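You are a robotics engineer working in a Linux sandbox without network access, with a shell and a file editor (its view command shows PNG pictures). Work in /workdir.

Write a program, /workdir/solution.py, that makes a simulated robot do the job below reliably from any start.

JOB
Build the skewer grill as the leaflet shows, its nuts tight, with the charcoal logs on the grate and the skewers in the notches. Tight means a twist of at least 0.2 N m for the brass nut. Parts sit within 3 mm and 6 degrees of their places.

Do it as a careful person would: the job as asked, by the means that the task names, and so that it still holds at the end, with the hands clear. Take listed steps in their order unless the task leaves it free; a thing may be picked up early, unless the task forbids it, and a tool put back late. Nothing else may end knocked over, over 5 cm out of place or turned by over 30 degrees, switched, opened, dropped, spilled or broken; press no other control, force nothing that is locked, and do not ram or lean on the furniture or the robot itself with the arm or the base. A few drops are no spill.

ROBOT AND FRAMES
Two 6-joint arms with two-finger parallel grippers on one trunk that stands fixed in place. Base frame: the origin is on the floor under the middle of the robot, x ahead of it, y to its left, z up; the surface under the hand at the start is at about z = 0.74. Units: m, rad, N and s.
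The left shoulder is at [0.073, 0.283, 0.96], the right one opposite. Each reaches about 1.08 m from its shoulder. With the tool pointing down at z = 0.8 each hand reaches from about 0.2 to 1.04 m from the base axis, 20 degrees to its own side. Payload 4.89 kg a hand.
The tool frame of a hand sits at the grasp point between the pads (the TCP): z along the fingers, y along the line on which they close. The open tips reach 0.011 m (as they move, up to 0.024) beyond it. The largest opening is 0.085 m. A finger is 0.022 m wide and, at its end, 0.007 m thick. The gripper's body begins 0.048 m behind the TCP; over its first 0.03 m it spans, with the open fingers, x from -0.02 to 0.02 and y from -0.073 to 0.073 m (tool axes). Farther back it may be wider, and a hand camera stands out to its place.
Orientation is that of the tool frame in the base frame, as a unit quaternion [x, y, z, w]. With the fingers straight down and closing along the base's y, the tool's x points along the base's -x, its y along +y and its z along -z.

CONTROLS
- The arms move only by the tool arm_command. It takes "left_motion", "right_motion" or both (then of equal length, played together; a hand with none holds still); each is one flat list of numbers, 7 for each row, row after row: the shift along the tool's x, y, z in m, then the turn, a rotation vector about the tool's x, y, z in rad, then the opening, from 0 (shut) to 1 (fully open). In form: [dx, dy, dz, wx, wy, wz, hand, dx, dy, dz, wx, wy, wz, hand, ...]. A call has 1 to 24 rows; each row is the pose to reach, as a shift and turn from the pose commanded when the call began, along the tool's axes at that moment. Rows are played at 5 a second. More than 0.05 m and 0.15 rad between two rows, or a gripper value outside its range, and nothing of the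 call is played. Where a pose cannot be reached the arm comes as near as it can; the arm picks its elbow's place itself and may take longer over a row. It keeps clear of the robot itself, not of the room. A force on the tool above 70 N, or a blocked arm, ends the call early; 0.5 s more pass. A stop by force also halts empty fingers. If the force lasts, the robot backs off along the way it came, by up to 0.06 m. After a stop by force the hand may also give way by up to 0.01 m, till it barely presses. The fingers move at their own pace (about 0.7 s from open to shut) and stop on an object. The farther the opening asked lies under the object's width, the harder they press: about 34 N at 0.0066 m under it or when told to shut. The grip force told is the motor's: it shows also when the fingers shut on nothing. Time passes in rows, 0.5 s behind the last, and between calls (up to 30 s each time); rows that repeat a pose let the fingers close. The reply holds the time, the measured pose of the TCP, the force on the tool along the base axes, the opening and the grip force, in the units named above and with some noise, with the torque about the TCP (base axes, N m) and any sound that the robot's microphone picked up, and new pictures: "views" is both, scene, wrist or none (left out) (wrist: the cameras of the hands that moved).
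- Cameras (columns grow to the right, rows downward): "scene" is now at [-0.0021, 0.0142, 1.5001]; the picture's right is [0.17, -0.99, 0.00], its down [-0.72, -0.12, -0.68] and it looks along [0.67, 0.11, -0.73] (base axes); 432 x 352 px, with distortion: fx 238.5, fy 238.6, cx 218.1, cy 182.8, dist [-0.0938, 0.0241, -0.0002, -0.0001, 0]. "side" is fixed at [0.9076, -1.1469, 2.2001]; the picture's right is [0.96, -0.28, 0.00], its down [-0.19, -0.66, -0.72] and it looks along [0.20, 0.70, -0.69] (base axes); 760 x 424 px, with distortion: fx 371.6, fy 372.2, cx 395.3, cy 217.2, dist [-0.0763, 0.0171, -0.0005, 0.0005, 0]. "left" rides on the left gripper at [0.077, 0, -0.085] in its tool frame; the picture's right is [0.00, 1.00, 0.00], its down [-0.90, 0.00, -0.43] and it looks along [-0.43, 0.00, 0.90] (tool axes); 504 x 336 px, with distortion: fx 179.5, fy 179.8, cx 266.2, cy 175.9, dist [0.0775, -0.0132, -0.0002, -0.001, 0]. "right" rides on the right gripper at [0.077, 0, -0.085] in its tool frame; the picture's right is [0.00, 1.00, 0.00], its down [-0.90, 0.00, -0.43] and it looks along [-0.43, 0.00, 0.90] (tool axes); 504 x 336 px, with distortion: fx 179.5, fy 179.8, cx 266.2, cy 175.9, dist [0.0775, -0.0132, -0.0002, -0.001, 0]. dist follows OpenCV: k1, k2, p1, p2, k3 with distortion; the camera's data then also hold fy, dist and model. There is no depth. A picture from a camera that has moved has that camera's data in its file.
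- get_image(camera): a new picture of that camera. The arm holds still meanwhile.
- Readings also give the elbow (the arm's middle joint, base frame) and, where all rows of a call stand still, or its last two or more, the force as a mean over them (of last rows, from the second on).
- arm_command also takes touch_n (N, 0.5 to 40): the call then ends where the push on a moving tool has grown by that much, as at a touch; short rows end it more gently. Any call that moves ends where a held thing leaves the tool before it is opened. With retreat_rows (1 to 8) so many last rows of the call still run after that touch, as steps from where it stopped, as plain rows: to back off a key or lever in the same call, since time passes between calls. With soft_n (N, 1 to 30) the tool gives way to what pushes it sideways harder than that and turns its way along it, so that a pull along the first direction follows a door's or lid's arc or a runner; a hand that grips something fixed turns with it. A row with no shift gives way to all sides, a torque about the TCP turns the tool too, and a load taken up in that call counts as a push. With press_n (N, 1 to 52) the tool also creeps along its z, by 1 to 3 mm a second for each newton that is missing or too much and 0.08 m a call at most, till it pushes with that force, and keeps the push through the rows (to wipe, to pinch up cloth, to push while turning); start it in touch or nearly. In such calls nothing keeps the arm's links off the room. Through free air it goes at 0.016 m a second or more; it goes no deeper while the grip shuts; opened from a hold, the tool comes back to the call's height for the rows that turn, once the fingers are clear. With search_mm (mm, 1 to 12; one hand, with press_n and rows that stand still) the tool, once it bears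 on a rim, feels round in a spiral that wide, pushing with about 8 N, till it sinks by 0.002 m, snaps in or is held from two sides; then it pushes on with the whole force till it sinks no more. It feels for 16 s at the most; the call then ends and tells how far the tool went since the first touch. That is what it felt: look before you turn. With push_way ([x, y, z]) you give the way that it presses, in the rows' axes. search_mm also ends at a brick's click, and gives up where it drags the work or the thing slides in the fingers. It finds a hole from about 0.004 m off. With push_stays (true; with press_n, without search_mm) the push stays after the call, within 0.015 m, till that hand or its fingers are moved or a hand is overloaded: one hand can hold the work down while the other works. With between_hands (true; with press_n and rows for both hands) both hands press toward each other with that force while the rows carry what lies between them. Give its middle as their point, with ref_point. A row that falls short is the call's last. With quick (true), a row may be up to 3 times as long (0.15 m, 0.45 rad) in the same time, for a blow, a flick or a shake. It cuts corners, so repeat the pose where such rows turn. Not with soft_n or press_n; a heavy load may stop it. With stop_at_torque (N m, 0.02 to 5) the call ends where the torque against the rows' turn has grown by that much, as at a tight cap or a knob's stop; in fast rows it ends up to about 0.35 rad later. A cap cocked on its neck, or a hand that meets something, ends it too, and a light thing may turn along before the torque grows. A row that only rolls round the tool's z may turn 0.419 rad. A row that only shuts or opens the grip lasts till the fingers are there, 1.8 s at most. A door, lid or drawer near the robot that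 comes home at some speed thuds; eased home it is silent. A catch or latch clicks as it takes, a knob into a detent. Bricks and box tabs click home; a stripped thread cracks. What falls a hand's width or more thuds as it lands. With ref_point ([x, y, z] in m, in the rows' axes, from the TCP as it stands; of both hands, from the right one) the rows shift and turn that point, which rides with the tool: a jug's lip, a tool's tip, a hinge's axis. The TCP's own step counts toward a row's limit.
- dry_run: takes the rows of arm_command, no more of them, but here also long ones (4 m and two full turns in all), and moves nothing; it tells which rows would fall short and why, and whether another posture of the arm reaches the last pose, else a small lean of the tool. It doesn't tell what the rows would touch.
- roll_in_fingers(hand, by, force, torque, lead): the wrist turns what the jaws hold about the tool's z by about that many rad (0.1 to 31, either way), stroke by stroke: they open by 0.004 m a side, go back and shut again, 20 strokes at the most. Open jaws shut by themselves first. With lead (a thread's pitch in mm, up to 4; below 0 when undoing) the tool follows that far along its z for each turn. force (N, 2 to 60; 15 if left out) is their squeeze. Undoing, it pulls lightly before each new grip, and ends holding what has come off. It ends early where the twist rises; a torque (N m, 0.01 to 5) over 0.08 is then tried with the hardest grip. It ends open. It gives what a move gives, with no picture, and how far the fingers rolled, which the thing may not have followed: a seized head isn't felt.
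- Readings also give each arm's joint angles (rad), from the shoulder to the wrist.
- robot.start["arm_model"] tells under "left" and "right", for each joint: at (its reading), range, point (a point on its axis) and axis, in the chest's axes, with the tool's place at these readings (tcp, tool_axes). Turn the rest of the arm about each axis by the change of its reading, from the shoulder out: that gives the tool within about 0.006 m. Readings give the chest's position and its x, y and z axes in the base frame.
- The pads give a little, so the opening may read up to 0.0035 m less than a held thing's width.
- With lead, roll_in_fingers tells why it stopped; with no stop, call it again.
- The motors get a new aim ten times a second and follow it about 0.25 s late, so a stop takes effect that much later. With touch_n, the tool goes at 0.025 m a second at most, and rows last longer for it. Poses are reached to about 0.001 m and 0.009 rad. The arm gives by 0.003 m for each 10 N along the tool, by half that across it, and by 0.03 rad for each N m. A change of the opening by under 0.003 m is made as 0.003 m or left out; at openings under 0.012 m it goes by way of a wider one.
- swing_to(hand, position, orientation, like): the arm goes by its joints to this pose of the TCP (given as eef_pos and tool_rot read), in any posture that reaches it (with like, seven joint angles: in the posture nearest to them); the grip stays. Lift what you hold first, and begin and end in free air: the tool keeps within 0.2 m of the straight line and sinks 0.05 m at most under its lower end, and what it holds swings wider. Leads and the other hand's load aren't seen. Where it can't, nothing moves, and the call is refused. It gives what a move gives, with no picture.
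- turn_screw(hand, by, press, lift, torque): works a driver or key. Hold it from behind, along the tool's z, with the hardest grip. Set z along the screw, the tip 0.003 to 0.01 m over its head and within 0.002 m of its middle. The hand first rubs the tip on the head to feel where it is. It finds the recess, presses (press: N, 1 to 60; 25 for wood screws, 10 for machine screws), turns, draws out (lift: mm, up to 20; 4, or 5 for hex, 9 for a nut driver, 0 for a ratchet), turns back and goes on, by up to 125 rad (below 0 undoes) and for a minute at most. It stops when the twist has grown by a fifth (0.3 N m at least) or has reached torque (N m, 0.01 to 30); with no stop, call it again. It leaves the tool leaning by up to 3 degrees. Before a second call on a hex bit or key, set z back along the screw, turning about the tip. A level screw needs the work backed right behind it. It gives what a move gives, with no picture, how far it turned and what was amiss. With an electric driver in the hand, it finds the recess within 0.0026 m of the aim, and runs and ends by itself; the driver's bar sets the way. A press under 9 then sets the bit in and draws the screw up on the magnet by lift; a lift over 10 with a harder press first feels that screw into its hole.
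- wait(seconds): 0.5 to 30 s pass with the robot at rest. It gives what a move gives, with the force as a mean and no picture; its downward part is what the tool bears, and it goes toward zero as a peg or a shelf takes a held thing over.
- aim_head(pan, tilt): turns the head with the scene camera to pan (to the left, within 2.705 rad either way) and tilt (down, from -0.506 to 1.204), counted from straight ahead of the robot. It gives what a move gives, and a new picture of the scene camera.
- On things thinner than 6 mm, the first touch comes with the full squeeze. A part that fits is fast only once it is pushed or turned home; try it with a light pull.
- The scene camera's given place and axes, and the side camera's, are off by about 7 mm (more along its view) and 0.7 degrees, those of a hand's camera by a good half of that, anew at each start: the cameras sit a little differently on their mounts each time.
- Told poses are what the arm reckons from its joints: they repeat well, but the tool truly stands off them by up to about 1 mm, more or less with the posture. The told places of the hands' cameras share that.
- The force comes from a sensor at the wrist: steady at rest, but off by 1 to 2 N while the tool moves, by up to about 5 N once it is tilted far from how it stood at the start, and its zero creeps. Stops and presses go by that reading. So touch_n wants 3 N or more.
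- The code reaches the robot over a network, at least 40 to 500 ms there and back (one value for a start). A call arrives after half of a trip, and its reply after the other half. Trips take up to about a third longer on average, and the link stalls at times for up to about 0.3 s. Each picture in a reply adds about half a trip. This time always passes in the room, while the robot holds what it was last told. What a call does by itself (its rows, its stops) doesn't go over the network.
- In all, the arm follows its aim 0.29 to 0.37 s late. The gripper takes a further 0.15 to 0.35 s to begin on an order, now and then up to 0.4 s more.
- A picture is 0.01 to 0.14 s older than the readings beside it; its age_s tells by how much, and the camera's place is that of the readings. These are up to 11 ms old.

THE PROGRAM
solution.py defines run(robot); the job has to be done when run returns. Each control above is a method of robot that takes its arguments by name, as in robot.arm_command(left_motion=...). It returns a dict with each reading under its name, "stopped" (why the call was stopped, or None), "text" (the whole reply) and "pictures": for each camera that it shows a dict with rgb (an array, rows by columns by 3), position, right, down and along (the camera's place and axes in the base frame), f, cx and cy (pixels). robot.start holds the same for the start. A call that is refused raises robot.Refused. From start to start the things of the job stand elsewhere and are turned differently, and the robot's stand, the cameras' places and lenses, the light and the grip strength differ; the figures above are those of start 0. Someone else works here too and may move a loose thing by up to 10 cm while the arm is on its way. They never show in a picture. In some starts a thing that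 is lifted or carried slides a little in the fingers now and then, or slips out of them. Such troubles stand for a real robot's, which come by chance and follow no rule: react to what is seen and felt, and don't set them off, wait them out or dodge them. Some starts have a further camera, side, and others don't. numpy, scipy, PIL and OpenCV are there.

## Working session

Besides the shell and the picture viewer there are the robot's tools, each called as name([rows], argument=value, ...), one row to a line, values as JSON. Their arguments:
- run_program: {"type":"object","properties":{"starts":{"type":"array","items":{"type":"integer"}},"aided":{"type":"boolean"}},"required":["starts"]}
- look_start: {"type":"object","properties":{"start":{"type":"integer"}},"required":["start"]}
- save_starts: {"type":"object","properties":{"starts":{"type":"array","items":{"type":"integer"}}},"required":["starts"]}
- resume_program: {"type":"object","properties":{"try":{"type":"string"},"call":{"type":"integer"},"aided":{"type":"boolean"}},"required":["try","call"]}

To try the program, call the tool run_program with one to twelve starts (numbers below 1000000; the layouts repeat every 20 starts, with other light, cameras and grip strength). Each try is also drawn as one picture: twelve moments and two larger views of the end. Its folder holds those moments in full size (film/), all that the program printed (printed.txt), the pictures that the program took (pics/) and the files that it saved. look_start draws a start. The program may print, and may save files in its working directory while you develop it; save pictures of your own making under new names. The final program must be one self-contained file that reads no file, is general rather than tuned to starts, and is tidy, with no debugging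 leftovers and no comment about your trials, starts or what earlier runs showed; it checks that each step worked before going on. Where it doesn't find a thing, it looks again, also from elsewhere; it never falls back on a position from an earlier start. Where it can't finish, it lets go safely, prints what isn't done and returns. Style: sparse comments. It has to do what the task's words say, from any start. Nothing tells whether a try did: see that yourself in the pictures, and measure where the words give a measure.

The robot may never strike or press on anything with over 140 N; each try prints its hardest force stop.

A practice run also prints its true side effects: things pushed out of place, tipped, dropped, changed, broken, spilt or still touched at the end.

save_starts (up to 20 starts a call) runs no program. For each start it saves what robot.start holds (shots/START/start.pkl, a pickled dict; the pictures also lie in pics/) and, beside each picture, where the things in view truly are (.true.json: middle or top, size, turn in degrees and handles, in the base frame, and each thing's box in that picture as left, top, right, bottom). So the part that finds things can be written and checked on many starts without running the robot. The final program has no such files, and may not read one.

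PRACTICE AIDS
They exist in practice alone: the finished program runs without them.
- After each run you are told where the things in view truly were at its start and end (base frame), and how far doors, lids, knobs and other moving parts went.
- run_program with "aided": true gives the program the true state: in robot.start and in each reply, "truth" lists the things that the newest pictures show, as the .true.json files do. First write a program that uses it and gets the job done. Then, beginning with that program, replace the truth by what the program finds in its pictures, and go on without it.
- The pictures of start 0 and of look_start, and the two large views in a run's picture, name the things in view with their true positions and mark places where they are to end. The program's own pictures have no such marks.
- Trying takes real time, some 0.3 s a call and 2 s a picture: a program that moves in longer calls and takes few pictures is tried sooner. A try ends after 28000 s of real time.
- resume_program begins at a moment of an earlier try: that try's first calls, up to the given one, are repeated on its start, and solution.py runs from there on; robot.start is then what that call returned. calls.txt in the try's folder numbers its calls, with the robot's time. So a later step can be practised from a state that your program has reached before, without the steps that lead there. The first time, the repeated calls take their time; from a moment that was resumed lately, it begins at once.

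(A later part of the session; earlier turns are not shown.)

```bash
cd /workdir && cat src/40_arm.py src/45_grips.py
```

```text
# ---------------------------------------------------------------- arms

DOWN = np.diag([-1.0, 1.0, -1.0, 1.0])
GRIPPERS = {}
NO_WAY = 100
SPAN = 0.811
WEDGE = Shape([np.vstack([box((-213, 213), (-4, 165), (0,)), box((-213, 213), (148, 165), (272,))])], step=12)


class Trouble(Exception):
    """Something went otherwise than planned; a new look may mend it."""


class Stuck(Exception):
    """The job cannot go on."""


def gripper(opening):
    key = round(opening / 0.002)
    if key not in GRIPPERS:
        GRIPPERS[key] = Shape(finger_solids(key * 0.002) + PALM + HOUSINGS, step=7)
    return GRIPPERS[key]


def clearance(shape, T, things, enough=0.03):
    """The least gap between a shape at T and the things; below zero where they overlap."""
    least, middle = enough, apply(T, shape.middle)
    for thing in things:
        other = WEDGE if thing.kind == 'leaflet' else thing.shape
        if np.linalg.norm(thing.middle - middle) > shape.radius + other.radius + enough:
            continue
        between = inv(thing.T) @ T
        for solid, points in ((other, apply(between, shape.points)), (shape, apply(inv(between), other.points))):
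            points = points[((points > solid.low - enough) & (points < solid.high + enough)).all(1)]
            if len(points):
                least = min(least, -solid.depth(points).max())
    return least


def lean_and_yaw(T):
    up = -T[:3, 2]
    lean = unit(np.cross((0, 0, 1), up)) * np.arccos(np.clip(up[2], -1, 1))
    return lean, yaw_of(twist(np.r_[0, 0, 0, -lean]) @ T @ DOWN)


def tool_pose(xyz, yaw, lean=(0, 0, 0)):
    return twist(np.r_[xyz, lean]) @ pose(yaw=yaw) @ DOWN


def told_tool(reply, side):
    T = pose(reply[side + '_eef_pos'])
    T[:3, :3] = Rotation.from_quat(reply[side + '_tool_rot']).as_matrix()
    return T


class Arm:
    def __init__(self, robot, side):
        self.robot, self.side, self.sign = robot, side, 1 if side == 'left' else -1
        model = robot.start['arm_model'][side]
        self.base = np.add(robot.start['chest position'], model['point'][0])
        self.camera = Camera(inv(told_tool(robot.start, side)) @ camera_pose(robot.start['pictures'][side]))
        self.grip, self.held, self.hold = STROKE, None, None
        self.read(robot.start)

    def read(self, reply):
        side = self.side
        self.T = told_tool(reply, side)
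        self.opening, self.force = reply[side + '_opening'], np.array(reply[side + '_force'])
        self.stopped, self.view = reply['stopped'], None
        picture = (reply.get('pictures') or {}).get(side)
        if picture:
            self.view = View(self.camera, picture, self.T, self.opening)
        if self.held:
            self.held.T = self.T @ self.hold
            if 'left the tool' in (self.stopped or '') or self.opening < 0.0015:
                kind, self.held = self.held.kind, None
                raise Trouble(f'the {kind} has slipped out of the fingers')

    def posture(self, T):
        """The arm's heading, how far it is stretched, and the turn of its last joint, for a tool pose."""
        wrist = T[:3, 3] - 0.242 * T[:3, 2] - self.base
        heading = np.arctan2(wrist[1], wrist[0]) + self.sign * np.arcsin(min(1, 0.134 / np.hypot(*wrist[:2])))
        c, s = np.cos(heading), np.sin(heading)
        joint = wrist - 0.1 * unit(np.cross(T[:3, 2], (-s, c, 0)))
        return heading, np.hypot(joint @ (c, s, 0), joint[2]), wrap(lean_and_yaw(T)[1] - heading)

    def strain(self, *poses):
        """Zero for easy poses, 1 at the limits of reach, more beyond them."""
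        postures = [self.posture(T) for T in poses]
        return max(max(0, (span - 0.7) / (SPAN - 0.702), (0.3 - span) / 0.1, (abs(roll) - 2.6) / 0.33) for _, span, roll in postures)

    def effort(self, T, lift):
        strain = self.strain(T, raised(T, lift))
        return strain ** 2 + NO_WAY * (strain > 1)

    def line(self, A, B, step=0.04):
        (lean_a, _), (lean_b, _) = lean_and_yaw(A), lean_and_yaw(B)
        (head_a, _, roll_a), (head_b, _, roll_b) = self.posture(A), self.posture(B)
        turn = abs(head_b + roll_b - head_a - roll_a) + 0.3 * abs(head_b - head_a) + np.linalg.norm(lean_b - lean_a)
        count = max(np.linalg.norm(B[:3, 3] - A[:3, 3]) / step, turn / 0.13, 1)
        if count <= 1.5:
            shares = np.arange(1, np.ceil(count) + 1) / np.ceil(count)
        else:
            shares = np.cumsum([0.5] + [1] * int(np.ceil(count - 1)) + [0.5])
        out = []
        for t in shares / shares[-1]:
            xyz, lean = A[:3, 3] + t * (B[:3, 3] - A[:3, 3]), lean_a + t * (lean_b - lean_a)
            heading = self.posture(tool_pose(xyz, 0, lean))[0]
            out.append(self.within_reach(tool_pose(xyz, heading + roll_a + t * (roll_b - roll_a), lean)))
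        return out

    def within_reach(self, T):
        for _ in range(3):
            T = pose(max(0, self.posture(T)[1] - SPAN) * unit((self.base - T[:3, 3]) * (1, 1, 0))) @ T
        return T

    def path(self, goals, step=0.04):
        return [T for A, B in zip([self.T] + goals, goals) for T in self.line(A, B, step)]

    def rows(self, poses):
        return [float(x) for T in poses for x in (*untwist(inv(self.T) @ T), self.grip / STROKE)]

    def move(self, *goals, step=0.04, look=False, grip=None):
        if grip is not None:
            self.grip = float(np.clip(grip, 0, STROKE))
        play({self: self.path(list(goals), step) if goals else [self.T]}, look)

    def feel(self, goal, force, look=False):
        """Moves slowly to the goal. Tells whether a touch ended the move."""
        play({self: self.path([goal], 0.005)}, look, touch_n=force)
        return self.stopped is not None

    def home_in(self, goal):
        """Moves till the ends of the held part lie as the goal has them."""
        ends = apply(self.hold, box(*zip(self.held.shape.low, self.held.shape.high)))
        for _ in range(4):
            self.move(goal)
            if abs(apply(self.T, ends) - apply(goal, ends))[:, :2].max() < 0.5 * MM:
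                break

    def roll(self, **options):
        reply = self.robot.roll_in_fingers(hand=self.side, **options)
        self.read(reply)
        self.grip = self.opening
        return reply.get('fingers rolled', 0)


def play(paths, look=False, **options):
    """Plays the arms' paths together. A touch that was asked for ends them early; any other stop is a trouble."""
    count = max(map(len, paths.values())) + look
    for first in range(0, count, 24):
        rows = range(first, min(first + 24, count))
        motions = {arm.side + '_motion': arm.rows([poses[min(i, len(poses) - 1)] for i in rows]) for arm, poses in paths.items()}
        if look and (options or rows[-1] == count - 1):
            options['views'] = 'wrist'
        reply = next(iter(paths)).robot.arm_command(**motions, **options)
        for arm in paths:
            arm.read(reply)
        if reply['stopped'] and 'touch_n' not in options:
            raise Trouble(f'an arm was stopped: {reply["stopped"]}')
        if reply['stopped']:
            break


# ---------------------------------------------------------------- grips

# For upright parts: the width between the pads, then heights of the finger tips and shifts along the part, the best first: mm.
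GRIPS = {'grate': (58, (5,), (-35, 35, 0)), 'log': (32, (5, 9), (0, -12, 12)), 'long brick': (18, (35, 47), (0, -15, 15, -30, 30)),
         'short brick': (18, (35, 47), (0, -15, 15)), 'rail': (4, (7,), (0, -46, 46)), 'nut': (25, (3,), (0,)),
         'skewer': (4, (5,), (80, -80))}
# For parts that lie any way: the lines on which the fingers can close, and the width there in mm.
JAWS = {'grate': [((Y,), 58), ((Z,), 18)], 'log': [(fan(Z, Y, 3, np.pi), 28), (fan(Y, Z, 3, np.pi), 32), ((X,), 60)],
        'long brick': [((Y,), 18), ((Z,), 60)], 'short brick': [((Y,), 18), ((Z,), 60)], 'rail': [((Y,), 4), ((Y, Z), 22)],
        'nut': [(fan(X, Y, 8, np.pi), 25), ((Z,), 14.2)], 'skewer': [(fan(Y, Z, 12, np.pi), 4)]}
WEIGHTS = {'grate': 4, 'rail': 2.8, 'long brick': 1.5, 'short brick': 1.2, 'log': 0.4, 'nut': 0.4, 'skewer': 0.3}
MOST_LEAN = 0.96

# A grasp is the tool's pose in the part's axes; a take adds the arm, the opening, and a slight lean that the grip undoes.
Grasp = collections.namedtuple('Grasp', 'cost T width')
Take = collections.namedtuple('Take', 'cost arm grasp opening approach')


def turns_of(kind):
    count = 12 if kind == 'nut' else 2
    return [pose(yaw=a) for a in np.arange(count) * 2 * np.pi / count]


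def pad_axes(tool):
    """Axes between the pads: y along the line on which they close, z as near to straight up as their plane allows."""
    close = tool[:3, 1]
    return axes(tool[:3, 3], close, unit(Z - close * close[2]))


def pinch(shift, width, tips, lean):
    """The tool's pose in an upright part's axes, leaning about the line on which the fingers close."""
    tip = np.array([shift - 11 * np.cos(lean) * np.sin(2 * lean), 0, tips + 11 * abs(np.sin(lean))]) * MM
    return pose(tip, pitch=lean) @ pose((0, 0, tip_reach(width * MM))) @ DOWN


@functools.cache
def upright_grasps(kind):
    """The grasps in which a part can be put in its place. A leaning hand holds a heavy part by its middle only."""
    width, heights, shifts = GRIPS[kind]
    leans = (0,) if kind == 'nut' else (0, -45, 45) if kind == 'grate' else (0, -15, 15, -30, 30)
    grasps = [Grasp((lean / 15) ** 2 + WEIGHTS[kind] * abs(shift) / 50 + 2 * (tips != heights[0]),
                    turn @ pinch(shift, width, tips, np.radians(lean)), width * MM)
              for turn, tips, shift, lean in itertools.product(turns_of(kind), heights, shifts, leans)
              if not (lean and shift and WEIGHTS[kind] > 2)]
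    return sorted(grasps, key=lambda grasp: grasp.cost)


def landing(kind, grasp, width):
    """The cheapest (cost, pose over the origin) in which to set a held part down: upright, or as near to it as can be."""
    shape, back, best = SHAPES[kind], -grasp[:3, 2], (NO_WAY, None)
    for ups, regrips, slack in RESTS[kind]:
        up = max(ups, key=lambda up: up @ back)
        lean = angle_between(up, back)
        tilt = np.clip(lean - 0.7, 0, slack)
        cost = 8 * regrips + 2 * (lean - tilt) ** 2 + 3 * tilt
        if lean - tilt < MOST_LEAN and cost < best[0]:
            up = Rotation.from_rotvec(unit(turning(up, back)) * tilt).apply(up)
            T = twist(np.r_[0, 0, 0, turning(up, Z)]) @ pose(-shape.middle)
            T = raised(T, -shape.lowest(T))
            if min(gripper(min(STROKE, width + spare)).lowest(T @ grasp) for spare in (0, 0.01)) > 0.0015:
                best = cost, T
    return best


def faces(shape, close, width):
    """Points of a part's middle plane where both pads would bear on it, and those where it is too thick for them."""
    plane = axes(shape.middle, close, unit(np.cross(close, X + 1e-6 * Y)))
    low, high = (f(apply(inv(plane), shape.corners), axis=0) for f in (np.min, np.max))
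    points = apply(plane, box(np.arange(low[0] + 0.0005, high[0], 0.001), (0,), np.arange(low[2] + 0.0005, high[2], 0.001)))
    bears, thick = ([shape.depth(points + side * (width / 2 + extra) * close) > 0 for side in (1, -1)] for extra in (-0.0005, 0.001))
    return points[np.all(bears, axis=0)], points[np.any(thick, axis=0)]


def pad_places(part, A, width, bearing, thick):
    """Grasps with the tool's axes along those of A, rated by how deep, how wide and how near its middle they hold the part."""
    (x, _, z), (thick_x, _, thick_z) = (apply(inv(A), points).T for points in (bearing, thick))
    centre = apply(inv(A), part.shape.inner.mean(0))[::2]
    found = []
    for aside in np.arange(np.ceil(x.min() / 0.006), x.max() / 0.006) * 0.006:
        strip = np.stack([x, z], -1)[abs(x - aside) < 0.011]
        first = strip[:, 1].min(initial=1)
        last = min(strip[:, 1].max(initial=-1) + 0.008, thick_z[abs(thick_x - aside) < 0.013].min(initial=1) - 0.002)
        for tip in np.arange(first + 0.004, min(last, first + 0.045), 0.0025):
            patch = strip[(strip[:, 1] < tip) & (strip[:, 1] > tip - 0.038)]
            if len(patch) > 15:
                load = WEIGHTS[part.kind] * np.linalg.norm(patch.mean(0) - centre) / np.linalg.norm(patch.std(0))
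                cost = (load / 8) ** 2 + 4 * max(0, 1 - (tip - first) / 0.014) ** 2 + 40 * abs(patch[:, 0].mean() - aside)
                found += [(cost, len(patch), A @ pose((aside, 0, tip - tip_reach(width))))] * int(load < 16)
    most = max((area for _, area, _ in found), default=1)
    return [(cost + 2 * (1 - area / most) ** 2, T) for cost, area, T in found]


def any_grasps(part):
    """The grasps in which a part can be lifted as it lies and set down again, the cheapest first."""
    down, grasps = -part.T[2, :3], []
    for close, width in [(close, width * MM) for ways, width in JAWS[part.kind] for close in ways if abs(close @ down) < 0.75]:
        bearing, thick = faces(part.shape, close, width)
        plumb = axes(part.shape.middle, close, unit(down - close * (close @ down)))
        for lean in np.radians((0, -12, 12, -25, 25, -37, 37, -45, 45, -52, 52)):
            A = plumb @ pose(pitch=lean)
            tilt = angle_between(A[:3, 2], down)
            places = pad_places(part, A, width, bearing, thick) if tilt < MOST_LEAN else []
            for (cost, T), flip in itertools.product(places, (np.eye(4), pose(yaw=np.pi))):
                if gripper(width).lowest(part.T @ T @ flip) > TABLE + 0.0015:
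                    grasps.append(Grasp(cost + 2 * tilt ** 2 + landing(part.kind, T @ flip, width)[0], T @ flip, width))
    return sorted((grasp for grasp in grasps if grasp.cost < NO_WAY), key=lambda grasp: grasp.cost)


def hand_gap(T, opening, things):
    """The room round the hand at a pose; the table counts only where the hand all but touches it."""
    hand = gripper(opening)
    return clearance(hand, T, things) if hand.lowest(T) > TABLE + 0.0015 else -1
```

```bash
cd /workdir && head -c 29000 src/50_job.py
```

```text
# ---------------------------------------------------------------- the job

# Where the parts go, in the leaflet's order and the frame's own axes: mm and a turn.
PLACES = {
    'grate': [(0, 0, FLOOR, 0)],
    'log': [(u, 0, FLOOR + 18, 0) for u in (0, -70.5, 70.5)],
    'long brick': [(u, v, FLOOR, 0) for u in (-63.4, 63.4) for v in (-STUD_V, STUD_V)],
    'short brick': [(u, 0, FLOOR, QUARTER) for u in (-STUD_U, STUD_U)],
    'rail': [(0, v, POST, 0) for v in (-STUD_V, STUD_V)],
    'nut': [(u, v, POST + 5, 0) for u, v in ((STUD_U, STUD_V), (-STUD_U, -STUD_V), (STUD_U, -STUD_V), (-STUD_U, STUD_V))],
    'skewer': [(u, 0, POST + 2, QUARTER) for u in NOTCHES],
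}

# Heights over its seat at which a part meets its guides, under which it has gone in, and at which the fingers
# have to stop; then the shift allowed: mm.
Fit = collections.namedtuple('Fit', 'entry inside stop play')
FITS = {kind: Fit(*np.array(mm) * MM) for kind, mm in {
    'grate': (9, 6, 4.5, 4), 'log': (2, 4, 0, 2.3), 'long brick': (60, 8, 0, 4), 'short brick': (60, 8, 0, 4),
    'rail': (17, 6, 0, 4), 'nut': (12, 9, 0, 4), 'skewer': (10, 3, 0, 2.3)}.items()}

SURVEY = [(0.52, 0.15, 0, 0), (0.72, 0.15, 0, 0), (0.80, 0.38, 50, 10), (0.76, 0.58, -50, 0),
          (0.60, 0.40, -100, 15), (0.50, 0.55, -20, -10), (0.60, 0.42, 80, 10), (0.66, 0.36, 0, 20)]
HIGH = 1.05
CLEAR = TABLE + 0.135
TIGHT = 0.32
STEPS = 80

NEAR_FRAME = leeway(5, 5, 0.3, 1e-4, 1e-4, 0.03)
SEATED = leeway(5, 5, 0.2, 0.002, 0.002, 0.1)

# Where a part that did not go in is tried next: along and across it in mm, and a turn.
TRIALS = [(0, 0, 0), (0, 0, 0), (1.2, 0, 0), (-1.2, 0, 0), (0, 1.2, 0), (0, -1.2, 0), (0, 0, 0.008), (0, 0, -0.008)]


def seat_of(place):
    return pose(np.array(place[:3]) * MM, place[3])


class Job:
    def __init__(self, robot):
        self.robot = robot
        self.arms = [Arm(robot, 'left'), Arm(robot, 'right')]
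        self.fixtures, self.loose, self.placed = {}, [], {}
        self.table = self.frame_began = None
        self.active, self.failures = self.arms[0], []

    @property
    def frame(self):
        return self.fixtures['frame']

    def scene(self, *without):
        things = [*self.fixtures.values(), *self.loose, *self.placed.values()] + [arm.held for arm in self.arms if arm.held]
        return [t for t in things if t not in without]

    def open_places(self, kind):
        return [place for place in PLACES[kind] if (kind, place) not in self.placed]

    def missing(self, kind):
        return len(self.open_places(kind)) - sum(t.kind == kind for t in self.loose)

    def next_kind(self):
        return next((kind for kind in PLACES if self.open_places(kind)), None)

    def on_frame(self, part):
        return clearance(part.shape, part.T, [self.frame, *self.placed.values()]) < 0.004 or within(self.frame.footprint(), part.middle[:2])

    # -------- getting about

    @staticmethod
    def parking(arm):
        return tool_pose((0.45, 0.6 * arm.sign, 1.1), 0)

    def park(self, arm):
        if np.linalg.norm(arm.T[:3, 3] - self.parking(arm)[:3, 3]) > 0.02:
            arm.move(*self.route(arm, self.parking(arm)))

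    def route(self, arm, goal):
        """Up, across and down to the goal, round the leaflet if it is in the way."""
        carried = [(gripper(arm.opening), np.eye(4))] + [(arm.held.shape, arm.hold) for _ in [0] if arm.held]
        things, best = self.scene(arm.held), None
        hang = max(T[2, 3] - shape.lowest(T @ at) for shape, at in carried for T in (arm.T, goal))
        for lift, back in ((0, 0), (0, 0.1), (0.05, 0), (0, 0.2), (0.05, 0.2), (0, 0.3), (0.17, 0)):
            way = [raised(T, max(0, CLEAR + hang + lift - T[2, 3])) for T in (arm.T, goal)]
            if back:
                x = max(way[0][0, 3], way[1][0, 3]) - back
                way[1:1] = [pose((min(0, x - T[0, 3]), 0, 0)) @ T for T in way]
            poses = [T for A, B in zip(way, way[1:]) for T in arm.line(A, B)]
            gap = min(clearance(shape, T @ at, things) for shape, at in carried for T in poses)
            worth = min(gap, 0.015) - 0.1 * max(0, arm.strain(*poses) - 1)
            if best is None or worth > best[0] + 0.002:
                best = worth, way
            if worth >= 0.015:
                break
        way = [arm.T] + best[1]
        return [B for A, B in zip(way, way[1:]) if not np.allclose(A, B, atol=1e-3) and not np.allclose(B, goal, atol=1e-3)] + [goal]

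    def travel(self, arm, goal, **options):
        for other in self.arms:
            if other is not arm:
                self.park(other)
        self.active = arm
        if 'grip' in options and arm.T[2, 3] < CLEAR - 0.005:
            arm.move(raised(arm.T, CLEAR - arm.T[2, 3]))
        arm.move(*self.route(arm, goal), **options)

    # -------- looking

    def look_everywhere(self):
        left, right = self.arms
        if self.fixtures:
            self.park(self.active)
        play({arm: arm.path([tool_pose((*arm.T[:2, 3], HIGH + 0.03), 0)]) for arm in self.arms})
        views = []
        for x, y, yaw, pitch in SURVEY:
            goal = pose((x, y, HIGH), np.radians(yaw), np.radians(pitch)) @ DOWN
            play({left: left.path([goal]), right: right.path([pose((0, -0.62, 0)) @ goal])}, look=True)
            views += [arm.view for arm in self.arms]
        play({arm: arm.path([self.parking(arm)]) for arm in self.arms})
        return views, WORKTOP

    def look_round(self, spot):
        """Three pictures of a spot, from a little way off to three sides."""
        def poses(arm):
            heading = arm.posture(tool_pose((*spot, 0.97), 0))[0]
            goals = [pose((*spot, 0.97), heading + turn) @ pose((0.01, 0, 0)) @ DOWN for turn in (-1.8, 0, 1.8)]
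            return [self.drawn_in(arm, goal) for goal in goals]

        arm = min(self.arms, key=lambda a: a.strain(tool_pose((*spot, 0.97), 0)) + 0.5 * (a is not self.active))
        views = []
        for goal in poses(arm)[::1 if arm.posture(arm.T)[2] < 0 else -1]:
            self.travel(arm, goal, look=True, grip=STROKE)
            views.append(arm.view)
        return views, (spot[0] - 0.22, spot[0] + 0.22, spot[1] - 0.22, spot[1] + 0.22)

    def drawn_in(self, arm, goal):
        """The goal, moved toward the robot as far as reach and the leaflet call for."""
        back = unit((arm.base - goal[:3, 3]) * (1, 1, 0))
        for _ in range(15):
            if arm.posture(goal)[1] > 0.79 or clearance(gripper(STROKE), goal, self.fixtures.values()) < 0.02:
                goal = pose(0.02 * back) @ goal
        return goal

    def survey(self):
        views, area = self.look_everywhere()
        self.table = table_outline(views)
        rough = []
        for kind in ('leaflet', 'frame', 'board', 'grate', 'rail', 'short brick', 'long brick', 'log'):
            rough += guesses(kind, len(PLACES.get(kind, [0])), views, rough, self.table)
        fit([t for t in rough if t.kind not in ('grate', 'board')], views, rough, cameras=[arm.camera for arm in self.arms],
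            reaches=(6, 6, 5, 5, 4, 4, 3, 3, 2, 2, 1.5, 1))
        for kind in ('leaflet', 'frame', 'board'):
            self.find_fixture(kind, views, area)
        if 'frame' not in self.fixtures:
            raise Stuck('the frame is not in sight')
        for kind in ('grate', 'rail', 'short brick', 'long brick', 'log', 'skewer', 'nut'):
            count = len(PLACES[kind])
            for part in confirmed(guesses(kind, count + 2, views, self.scene(), self.table), count, views, self.scene(), self.table):
                self.admit(part, views)
        self.frame_began = self.frame.T[:3, 3]
        for arm in self.arms:
            self.calibrate(arm, [v for v in views if v.camera is arm.camera])
        skewers = [t for t in self.loose if t.kind == 'skewer']
        if skewers:
            views += self.look_round(np.mean([t.middle[:2] for t in skewers], axis=0))[0]
        for skewer in skewers:
            fit([skewer], views[-3:], self.scene())
            find_point(skewer, views, self.scene())

    def calibrate(self, arm, views):
        """Finds how a hand camera sits, from close pictures of the frame with the wrist turned five ways."""
        spot = (*self.frame.T[:2, 3] + (-0.03, 0.09 * arm.sign), 0.92)
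        for turn in (2.6, 1.3, 0, -1.3, -2.6):
            self.travel(arm, self.drawn_in(arm, tool_pose(spot, arm.posture(tool_pose(spot, 0))[0] + turn)), look=True)
            views.append(arm.view)
        steady = [t for t in self.scene() if t.kind in ('frame', 'long brick', 'short brick', 'rail', 'log')]
        fit(steady, views, self.scene(), cameras=[arm.camera], reaches=(3, 2, 2, 1.5, 1, 1, 1, 1))
        note('camera', arm.side, untwist(arm.camera.error) * 1000, 'frame', self.frame.T[:2, 3] * 1000)  #DBG

    def take_stock(self, views, area):
        """Checks what is believed to lie in an area against new pictures, and looks there for what is missing."""
        def in_area(xy, margin=0.0):
            return (xy > np.add(area[::2], margin)).all(-1) & (xy < np.add(area[1::2], -margin)).all(-1)

        def stays(thing):
            if not in_area(thing.middle[:2], 0.03):
                return True
            if thing is self.frame:
                return self.frame_stays(nearest_views(views, thing))
            began = thing.T
            score = settle(thing, nearest_views(views, thing), self.scene(), level_leeway(thing), ROUGH)
            note('    stays', thing.kind, untwist(inv(began) @ thing.T) * 1000, score)  #DBG
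            if score is None or score < 0.6:
                thing.T = began
            return score is None or score >= 0.4

        def gather():
            for kind in PLACES:
                while self.missing(kind) > 0:
                    part = hunt(kind, views, self.scene(), self.table, lambda xy: in_area(xy) & within(self.table, xy, 0.005))
                    if part is None:
                        break
                    self.admit(part, views)

        for kind in ('leaflet', 'frame', 'board'):
            if kind not in self.fixtures or not stays(self.fixtures[kind]):
                self.find_fixture(kind, views, area)
        gather()
        before = self.scene()
        self.loose = [t for t in self.loose if stays(t)]
        if in_area(self.frame.middle[:2], 0.03):
            self.inspect(nearest_views(views, self.frame))
        if self.scene() != before:
            gather()

    def admit(self, part, views):
        """Lists a part that has been found: as placed if it sits in an open place, else as loose."""
        if part.kind == 'skewer':
            find_point(part, views, self.scene())
        place = next((place for place in self.open_places(part.kind) if part.kind != 'nut' and self.sits(part, place)), None)
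        if place:
            self.placed[part.kind, place] = part
        else:
            self.loose.append(part)

    def find_fixture(self, kind, views, area):
        old = self.fixtures.get(kind)
        known = [t for t in self.fixtures.values() if t is not old]
        for new in confirmed(guesses(kind, 3, views, known, self.table, area), 1, views, known, self.table):
            self.fixtures[kind] = new
            if old and kind == 'frame':
                new.T = max((new.T @ turn for turn in turns_of(kind)), key=lambda T: T[:3, 0] @ old.T[:3, 0])
                self.carry_placed(old.T)

    def carry_placed(self, frame_was):
        for part in self.placed.values():
            part.T = self.frame.T @ inv(frame_was) @ part.T

    def uncovered(self):
        """The kinds whose placed parts can still be taken out again."""
        kinds = {kind for kind, _ in self.placed}
        covers = {'grate': 'log', 'log': 'skewer', 'long brick': 'rail', 'short brick': 'rail', 'rail': 'nut', 'nut': 'nut'}
        return [kind for kind in kinds if covers.get(kind) not in kinds]

    def seats(self, part, place):
        """The ways round in which a part may sit, in the frame's axes; the skewers all point the same way."""
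        seats = [seat_of(place) @ turn for turn in turns_of(part.kind)]
        skewers = [t for t in self.placed.values() if t.kind == part.kind == 'skewer' and t is not part]
        return [T for T in seats if all((self.frame.T @ T)[:3, 0] @ t.T[:3, 0] > 0 for t in skewers[:1])]

    def nearest_seat(self, part, place):
        return max((self.frame.T @ seat for seat in self.seats(part, place)), key=lambda T: T[:3, 0] @ part.T[:3, 0])

    def misfit(self, part, place):
        """A part's shift and turn from its place."""
        return untwist(inv(self.nearest_seat(part, place)) @ part.T) * (1, 1, 1, part.kind != 'skewer', 1, part.kind != 'nut')

    def sits(self, part, place):
        off = self.misfit(part, place)
        return np.hypot(*off[:2]) < FITS[part.kind].play and abs(off[2]) < 0.003 and abs(off[3:]).max() < 0.08

    def inspect(self, views):
        """Placed parts that are not seen in their places count as missing."""
        for (kind, place), part in list(self.placed.items()):
            if kind in self.uncovered():
                part.T = self.nearest_seat(part, place)
                score = settle(part, views, self.scene(), SEATED, ROUGH)
                note('  sits', kind, place[:2], self.misfit(part, place) * 1000, score)  #DBG
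                if score is not None and (score < 0.5 or not self.sits(part, place)):
                    note('UNPLACED', kind, place)  #DBG
                    del self.placed[kind, place]

    def frame_stays(self, views):
        """Fits the frame, together with the finished steps that give good edges. Tells whether it was there."""
        frame, began = self.frame, self.frame.T
        seats = {part: inv(began) @ part.T for part in self.placed.values()}
        riders = [t for t in seats if t.kind in ('grate', 'long brick', 'short brick', 'rail') and not self.open_places(t.kind)]
        frame.T = pose((*began[:2, 3], TABLE), yaw_of(began))
        self.carry_placed(began)
        fit([frame], views, self.scene(), NEAR_FRAME, riders=riders)
        score = evidence([frame, *riders], views, self.scene())
        note('  frame', untwist(inv(began) @ frame.T) * 1000, score)  #DBG
        there = score is None or score > 0.45
        frame.T = frame.T if there else began
        for part, seat in seats.items():
            part.T = frame.T @ seat
        return there

    def sight_frame(self, arm):
        if not self.frame_stays([arm.view]):
            raise Trouble('the frame is not where it was')

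    def sight_held(self, arm):
        """Once lifted, a part may slide down in the fingers, or swing about them if it is held off its middle."""
        part, began = arm.held, arm.held.T
        pads = inv(began) @ pad_axes(arm.T)
        lever = apply(inv(pads), part.shape.middle)[0]
        best = settle(part, [arm.view], self.scene(), leeway(0.1, 0.2, 0.1, 5e-4, 1e-3, 0.004, pads), FINE[2:]), part.T
        nudges = [pose((0, 0, -drop)) for drop in (0.002, 0.007, 0.012) if part.kind != 'skewer']
        nudges += [pose(pitch=swing * np.sign(lever)) for swing in (0.05, 0.15, 0.3, 0.5, 0.8) if abs(lever) > 0.02]
        sliding = leeway(0.1 + 30 * abs(lever), 0.2, 5, 5e-4, 0.003 + abs(lever), 0.004, pads)
        for nudge in nudges:
            if best[0] is not None and best[0] < (0.45 if part.kind == 'skewer' else 0.85):
                part.T = began @ pads @ nudge @ inv(pads)
                score = settle(part, [arm.view], self.scene(), sliding, ROUGH) or 0
                if score > best[0] + 0.12 and part.middle[2] < apply(began, part.shape.middle)[2]:
                    best = score, part.T
        score, part.T = best
        note('  held', untwist(inv(began) @ part.T) * 1000, score, 'F', arm.force, 'open', arm.opening * 1000)  #DBG
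        lost = score is not None and score < 0.35
        part.T = began if lost else part.T
        arm.hold = inv(arm.T) @ part.T
        if lost or angle_between(part.T[:3, 2], began[:3, 2]) > 0.08:
            raise Trouble(f'the {part.kind} does not sit in the fingers as it should')

    def search(self, spot):
        """Looks at a spot, then at the frame, then everywhere, till no part is missing. What turns up far off is looked at again."""
        for look in (lambda: self.look_round(spot), lambda: self.look_round(self.frame.T[:2, 3]), self.look_everywhere):
            known, (views, area) = self.scene(), look()
            self.take_stock(views, area)
            for part in [t for t in self.loose if t not in known]:
                if part in self.loose and (area is WORKTOP or np.linalg.norm(part.middle[:2] - np.reshape(area, (2, 2)).mean(1)) > 0.1):
                    self.loose.remove(part)
                    self.take_stock(*self.look_round(part.middle[:2]))
            if not any(self.missing(kind) > 0 for kind in PLACES):
                return

    # -------- choosing what to do

    def ways_to_take(self, part, grasps):
        """The takes that the arms can make of a part, the cheapest first."""
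        others, takes = self.scene(part), []
        for grasp in grasps:
            if len(takes) > 24 and grasp.cost > min(take.cost for take in takes) + 3 or len(takes) > 150:
                break
            way = pad_axes(part.T @ grasp.T)[:3, 2]
            for roll in (0, 0.05, -0.05, 0.1, -0.1, 0.15, -0.15)[:7 if part.upright and not self.on_frame(part) else 1]:
                approach = pose(roll=roll) @ grasp.T
                tool = part.T @ approach
                efforts = {arm: arm.effort(tool, 0.045) + 0.3 * (arm is not self.active) for arm in self.arms}
                openings = [min(STROKE, grasp.width + spare) for spare in (0.03, 0.02, 0.012, 0.007) if spare > 2.5 * abs(roll) * part.shape.high[2]]
                if min(efforts.values()) >= NO_WAY or -tool[2, 2] < np.cos(MOST_LEAN) or not openings or hand_gap(tool, grasp.width, others) < 0.0005:
                    continue
                gap, opening = max((min(hand_gap(tool, opening, others), (opening - grasp.width) / 2, 0.01), opening) for opening in openings)
                if gap > 0.001 and all(hand_gap(pose(back * way) @ tool, opening, self.scene()) > 0.0005 for back in (0.0, 0.02, 0.05)):
                    for arm in [arm for arm in self.arms if efforts[arm] < NO_WAY]:
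                        eye = apply(raised(tool, 0.03), arm.camera.mount[:3, 3])
                        cost = grasp.cost + efforts[arm] + 20 * abs(roll) + 4 * (1 - gap / 0.01) ** 2
                        cost += 2 * hidden_from(eye, apply(part.T, part.shape.inner[:30]), others).mean()
                        cost += 3 * sum(np.allclose(T, tool, atol=0.03) for T in self.failures)
                        takes.append(Take(cost, arm, grasp, opening, approach))
                    break
        return sorted(takes, key=lambda take: take.cost)

    def upright_takes(self, part):
        return self.ways_to_take(part, upright_grasps(part.kind)) if part.upright or part.kind == 'skewer' else []

    def best_way(self, part, takes, place):
        """The cheapest (cost, take, seat) that brings a part to a place."""
        best, fit_ = (NO_WAY, None, None), FITS[part.kind]
        if clearance(part.shape, self.frame.T @ seat_of(place), [t for t in self.loose if t is not part]) < 0.001:
            return best
        for take, seat in itertools.product(takes, self.seats(part, place)):
            arm, grasp = take.arm, take.grasp
            if take.cost < best[0]:
                tool = self.frame.T @ seat @ grasp.T
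                roll = arm.posture(tool)[2]
                cost = take.cost + arm.effort(tool, fit_.entry + 0.005)
                cost += 0.1 * abs(roll) + 0.1 * abs(roll - arm.posture(part.T @ grasp.T)[2])
                if cost < best[0] and hand_gap(raised(tool, fit_.stop), grasp.width + 0.008, self.scene(part)) > 0.001:
                    best = (cost, take, seat)
        return best

    def resting_place(self, arm, part, grasp, width, keep_clear=()):
        """The cheapest (cost, pose) in which to set a part down on the open table, where both arms reach it."""
        best, others = (NO_WAY, None), self.scene(part) + list(keep_clear)
        level = landing(part.kind, grasp, width)[1]
        if level is None:
            level = inv(pose(part.middle)) @ part.T
            level = raised(level, -part.shape.lowest(level))
        cells = np.stack(np.mgrid[0.3:1.0:0.005, -0.7:0.7:0.005], -1)
        free = within(self.table, cells, 0.01)
        for thing in others:
            free &= ~within(thing.footprint(), cells, -0.03 * (thing.kind == 'leaflet'))
        room = cv2.distanceTransform(np.pad(free[1:-1, 1:-1], 1).astype(np.uint8), cv2.DIST_L2, 3) * 0.005
        outline = apply(level, box(np.linspace(part.shape.low[0], part.shape.high[0], 9), *zip(part.shape.low[1:], part.shape.high[1:])))
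        spots, options = cells[::6, ::6].reshape(-1, 2), []
        for yaw in np.arange(12) * np.pi / 6:
            index = ((spots[:, None] + apply(pose(yaw=yaw), outline)[:, :2] - cells[0, 0]) / 0.005).round().astype(int)
            least = room[tuple(np.clip(index, 0, np.array(room.shape) - 1).T)].min(0)
            cost = 4 * (1 - np.minimum(least / 0.08, 1)) ** 2 + 3 * np.linalg.norm(spots - (0.55, 0), axis=1)
            options += [(cost[i], *spots[i], yaw) for i in np.flatnonzero(least > 0.012)]
        for cost, x, y, yaw in sorted(options)[:500]:
            goal = pose((x, y, TABLE), yaw) @ level
            tool = goal @ grasp
            cost += arm.effort(tool, 0.1) + 3 * sum(np.allclose(T, tool, atol=0.05) for T in self.failures)
            if cost < best[0] and clearance(part.shape, goal, others) > 0.012 and clearance(gripper(width + 0.01), tool, others) > 0.008:
                best = cost, goal
        return best

    def fetch(self, kind):
        """Brings one part of a kind to its place, or to where it can be taken better. What lies astray comes first."""
        strays = [t for t in self.loose if self.on_frame(t) or t.kind == kind and (not t.upright or t.bottom > TABLE + 0.012)]
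        first = max(strays, key=lambda t: t.middle[2], default=None)
        if first and first.kind != kind:
            return self.make_way(first)
        parts, places = [t for t in self.loose if t.kind == kind], self.open_places(kind)
        takes = {part: self.upright_takes(part) for part in parts}
        ways = {(part, place): self.best_way(part, takes[part], place) for part in parts for place in places}
        pairs = min((list(zip(parts, order)) for order in itertools.permutations(places)), key=lambda ps: sum(ways[p][0] for p in ps))
        part, place = min(pairs, key=lambda pair: (pair[0] is not first, ways[pair][0]))
        cost, take, seat = ways[part, place]
        if take is None:
            return self.make_way(part)
        note('choose', kind, part.T[:2, 3] * 1000, place[:2], cost, take.arm.side, 'lean', round(np.degrees(angle_between(-take.grasp.T[:3, 2], Z))), 'gcost', take.grasp.cost, 'open', take.opening * 1000, 'roll', untwist(take.approach @ inv(take.grasp.T))[3])  #DBG
        self.take(part, take)
        self.put(take.arm, place, seat)

    def make_way(self, part, *keep_clear):
        """Sets a part down on the open table, or else the neighbour that hems it in."""
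        gaps = {t: clearance(part.shape, part.T, [t], 0.1) for t in self.loose if t is not part}
        for thing in [part] + [t for t in sorted(gaps, key=gaps.get)[:2] if gaps[t] < 0.06]:
            takes = self.upright_takes(thing) or self.ways_to_take(thing, any_grasps(thing))
            ways = [(take, *self.resting_place(take.arm, thing, take.grasp.T, take.grasp.width, keep_clear)) for take in takes[:8]]
            take, cost, goal = min(ways, key=lambda way: way[0].cost + way[1], default=(None, None, None))
            if goal is not None:
                note('shift', thing.kind, thing.middle * 1000, 'up', thing.T[2, :3] * 100, 'to', goal[:3, 3] * 1000, goal[2, :3] * 100, take.cost, cost, take.arm.side, 'w', take.grasp.width * 1000, take.opening * 1000, 'tool', (thing.T @ take.approach)[:3, 2] * 100)  #DBG
                self.take(thing, take)
                self.lay_down(take.arm, goal)
                return self.search(apply(goal, thing.shape.middle)[:2])
        raise Stuck(f'a {part.kind} lies where no hand can take it')

    def pull_needed(self):
        """The least pull on the empty frame, in its own axes, that brings all four studs within easy reach."""
        def worst(pull):
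            tools = [self.frame.T @ pose(pull) @ seat_of(place) @ pinch(0, 25, 3, 0) for place in PLACES['nut']]
            return max(min(arm.posture(raised(tool, 0.017))[1] for arm in self.arms) for tool in tools)

        pulls = [np.array(way) * d for d in np.arange(0, 0.043, 0.003) for way in ((1, 0, 0), (-1, 0, 0), (0, 1, 0), (0, -1, 0))]
        allowed = [pull for pull in pulls if np.linalg.norm(apply(self.frame.T, pull) - self.frame_began) < 0.043]
        if worst((0, 0, 0)) < 0.802 or not allowed:
            return None
        pull = min(allowed, key=lambda pull: max(worst(pull), 0.79) + 0.01 * np.linalg.norm(pull))
        return pull if np.linalg.norm(pull) > 0.005 else None

    def draw_frame_near(self, pull):
        """Clears the way, then hooks the shut fingers behind the kerb and draws the frame along the table."""
        moved = Thing('frame', self.frame.T @ pose(pull))
        for thing in self.loose:
            if clearance(thing.shape, thing.T, [moved], 0.1) < min(0.025, clearance(thing.shape, thing.T, [self.frame], 0.1) - 0.005):
                return self.make_way(thing, moved)
        way = unit(pull)
        start = way * (0.099, 0.0155, 0) + (0, 0, (FLOOR + 2.5) * MM + tip_reach(0))
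        hooks = [pose(start, np.arctan2(way[1], way[0]) + turn) @ DOWN for turn in (0, np.pi)]
        arm, hook = min(itertools.product(self.arms, hooks), key=lambda pair: pair[0].effort(self.frame.T @ pair[1], 0.08))
        note('pull', pull * 1000, arm.side)  #DBG
        self.travel(arm, raised(self.frame.T @ hook, 0.08), look=True, grip=0)
        self.sight_frame(arm)
        arm.move(raised(self.frame.T @ hook, 0.015), step=0.02)
        if not arm.feel(self.frame.T @ hook, 5):
            arm.feel(self.frame.T @ pose(pull + 0.006 * way) @ hook, 40)
            note('  pulled', arm.stopped, arm.force)  #DBG
            arm.move(pose(-0.006 * self.frame.T[:3, :3] @ way) @ arm.T)
            self.frame.T = self.frame.T @ pose(way * (way @ apply(inv(self.frame.T), arm.T[:3, 3]) - way @ start))
        self.take_stock(*self.look_round(self.frame.T[:2, 3]))

    # -------- taking and putting

    def take(self, part, take):
        _, arm, grasp, opening, approach = take
        way = pad_axes(part.T @ grasp.T)[:3, 2]

        def tool(height=0.0):
            return pose(height * way / way[2]) @ part.T @ approach

        def sight():
            began = part.T
            score = settle(part, [arm.view], self.scene(), level_leeway(part))
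            note('  part', untwist(inv(began) @ part.T) * 1000, score)  #DBG
            if score is not None and score < 0.45:
                self.loose.remove(part)
                raise Trouble(f'the {part.kind} is not where it was')

        self.failures.append(tool())
        tips = gripper(grasp.width).lowest(tool())
        low = part.top + 0.015 - tips
        self.travel(arm, tool(max(CLEAR - tips, low + 0.02)), look=True, grip=max(opening, 0.06 * (not self.on_frame(part))))
        sight()
        if self.on_frame(part):
            low = max(low, TABLE + STUD * MM + 0.01 - tips)
        arm.move(tool(low), look=True, grip=opening)
        sight()
        arm.move(tool(low - 0.008))
        if arm.feel(tool(), 6, look=True) and arm.T[2, 3] > tool(0.003)[2, 3]:
            arm.move(tool(low), step=0.02)
            raise Trouble(f'the fingers met something beside the {part.kind}')
        sight()
        arm.move(grip=0, look=True)
        note('  shut', arm.opening * 1000, arm.force, untwist(inv(tool()) @ arm.T) * 1000)  #DBG
        if not max(0.002, grasp.width - 0.006) < arm.opening < grasp.width + 0.003:
            self.release(arm, opening)
            raise Trouble(f'the fingers did not close on the {part.kind}')
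        lift = max(0.03, (TABLE + STUD * MM - part.bottom) * self.on_frame(part))
        part.T = arm.T @ twist(untwist(inv(arm.T) @ tool()) * (1, 0, 1, 0, 1, 0)) @ inv(grasp.T)
        began = part.T  #DBG
        fit([part], [arm.view], self.scene(), leeway(3, 1, 0.1, 5e-4, 1e-3, 0.02, inv(part.T) @ pad_axes(arm.T)), (2, 1.5, 1, 1))
        note('  gripped', untwist(inv(began) @ part.T) * 1000)  #DBG
        self.loose.remove(part)
        arm.held, arm.hold, down = part, inv(arm.T) @ part.T, arm.T
        if arm.feel(raised(down, lift), 15, look=True):
            arm.feel(down, 15)
            self.release(arm)
            raise Trouble(f'the {part.kind} is caught')
        self.sight_held(arm)

    def rele
```

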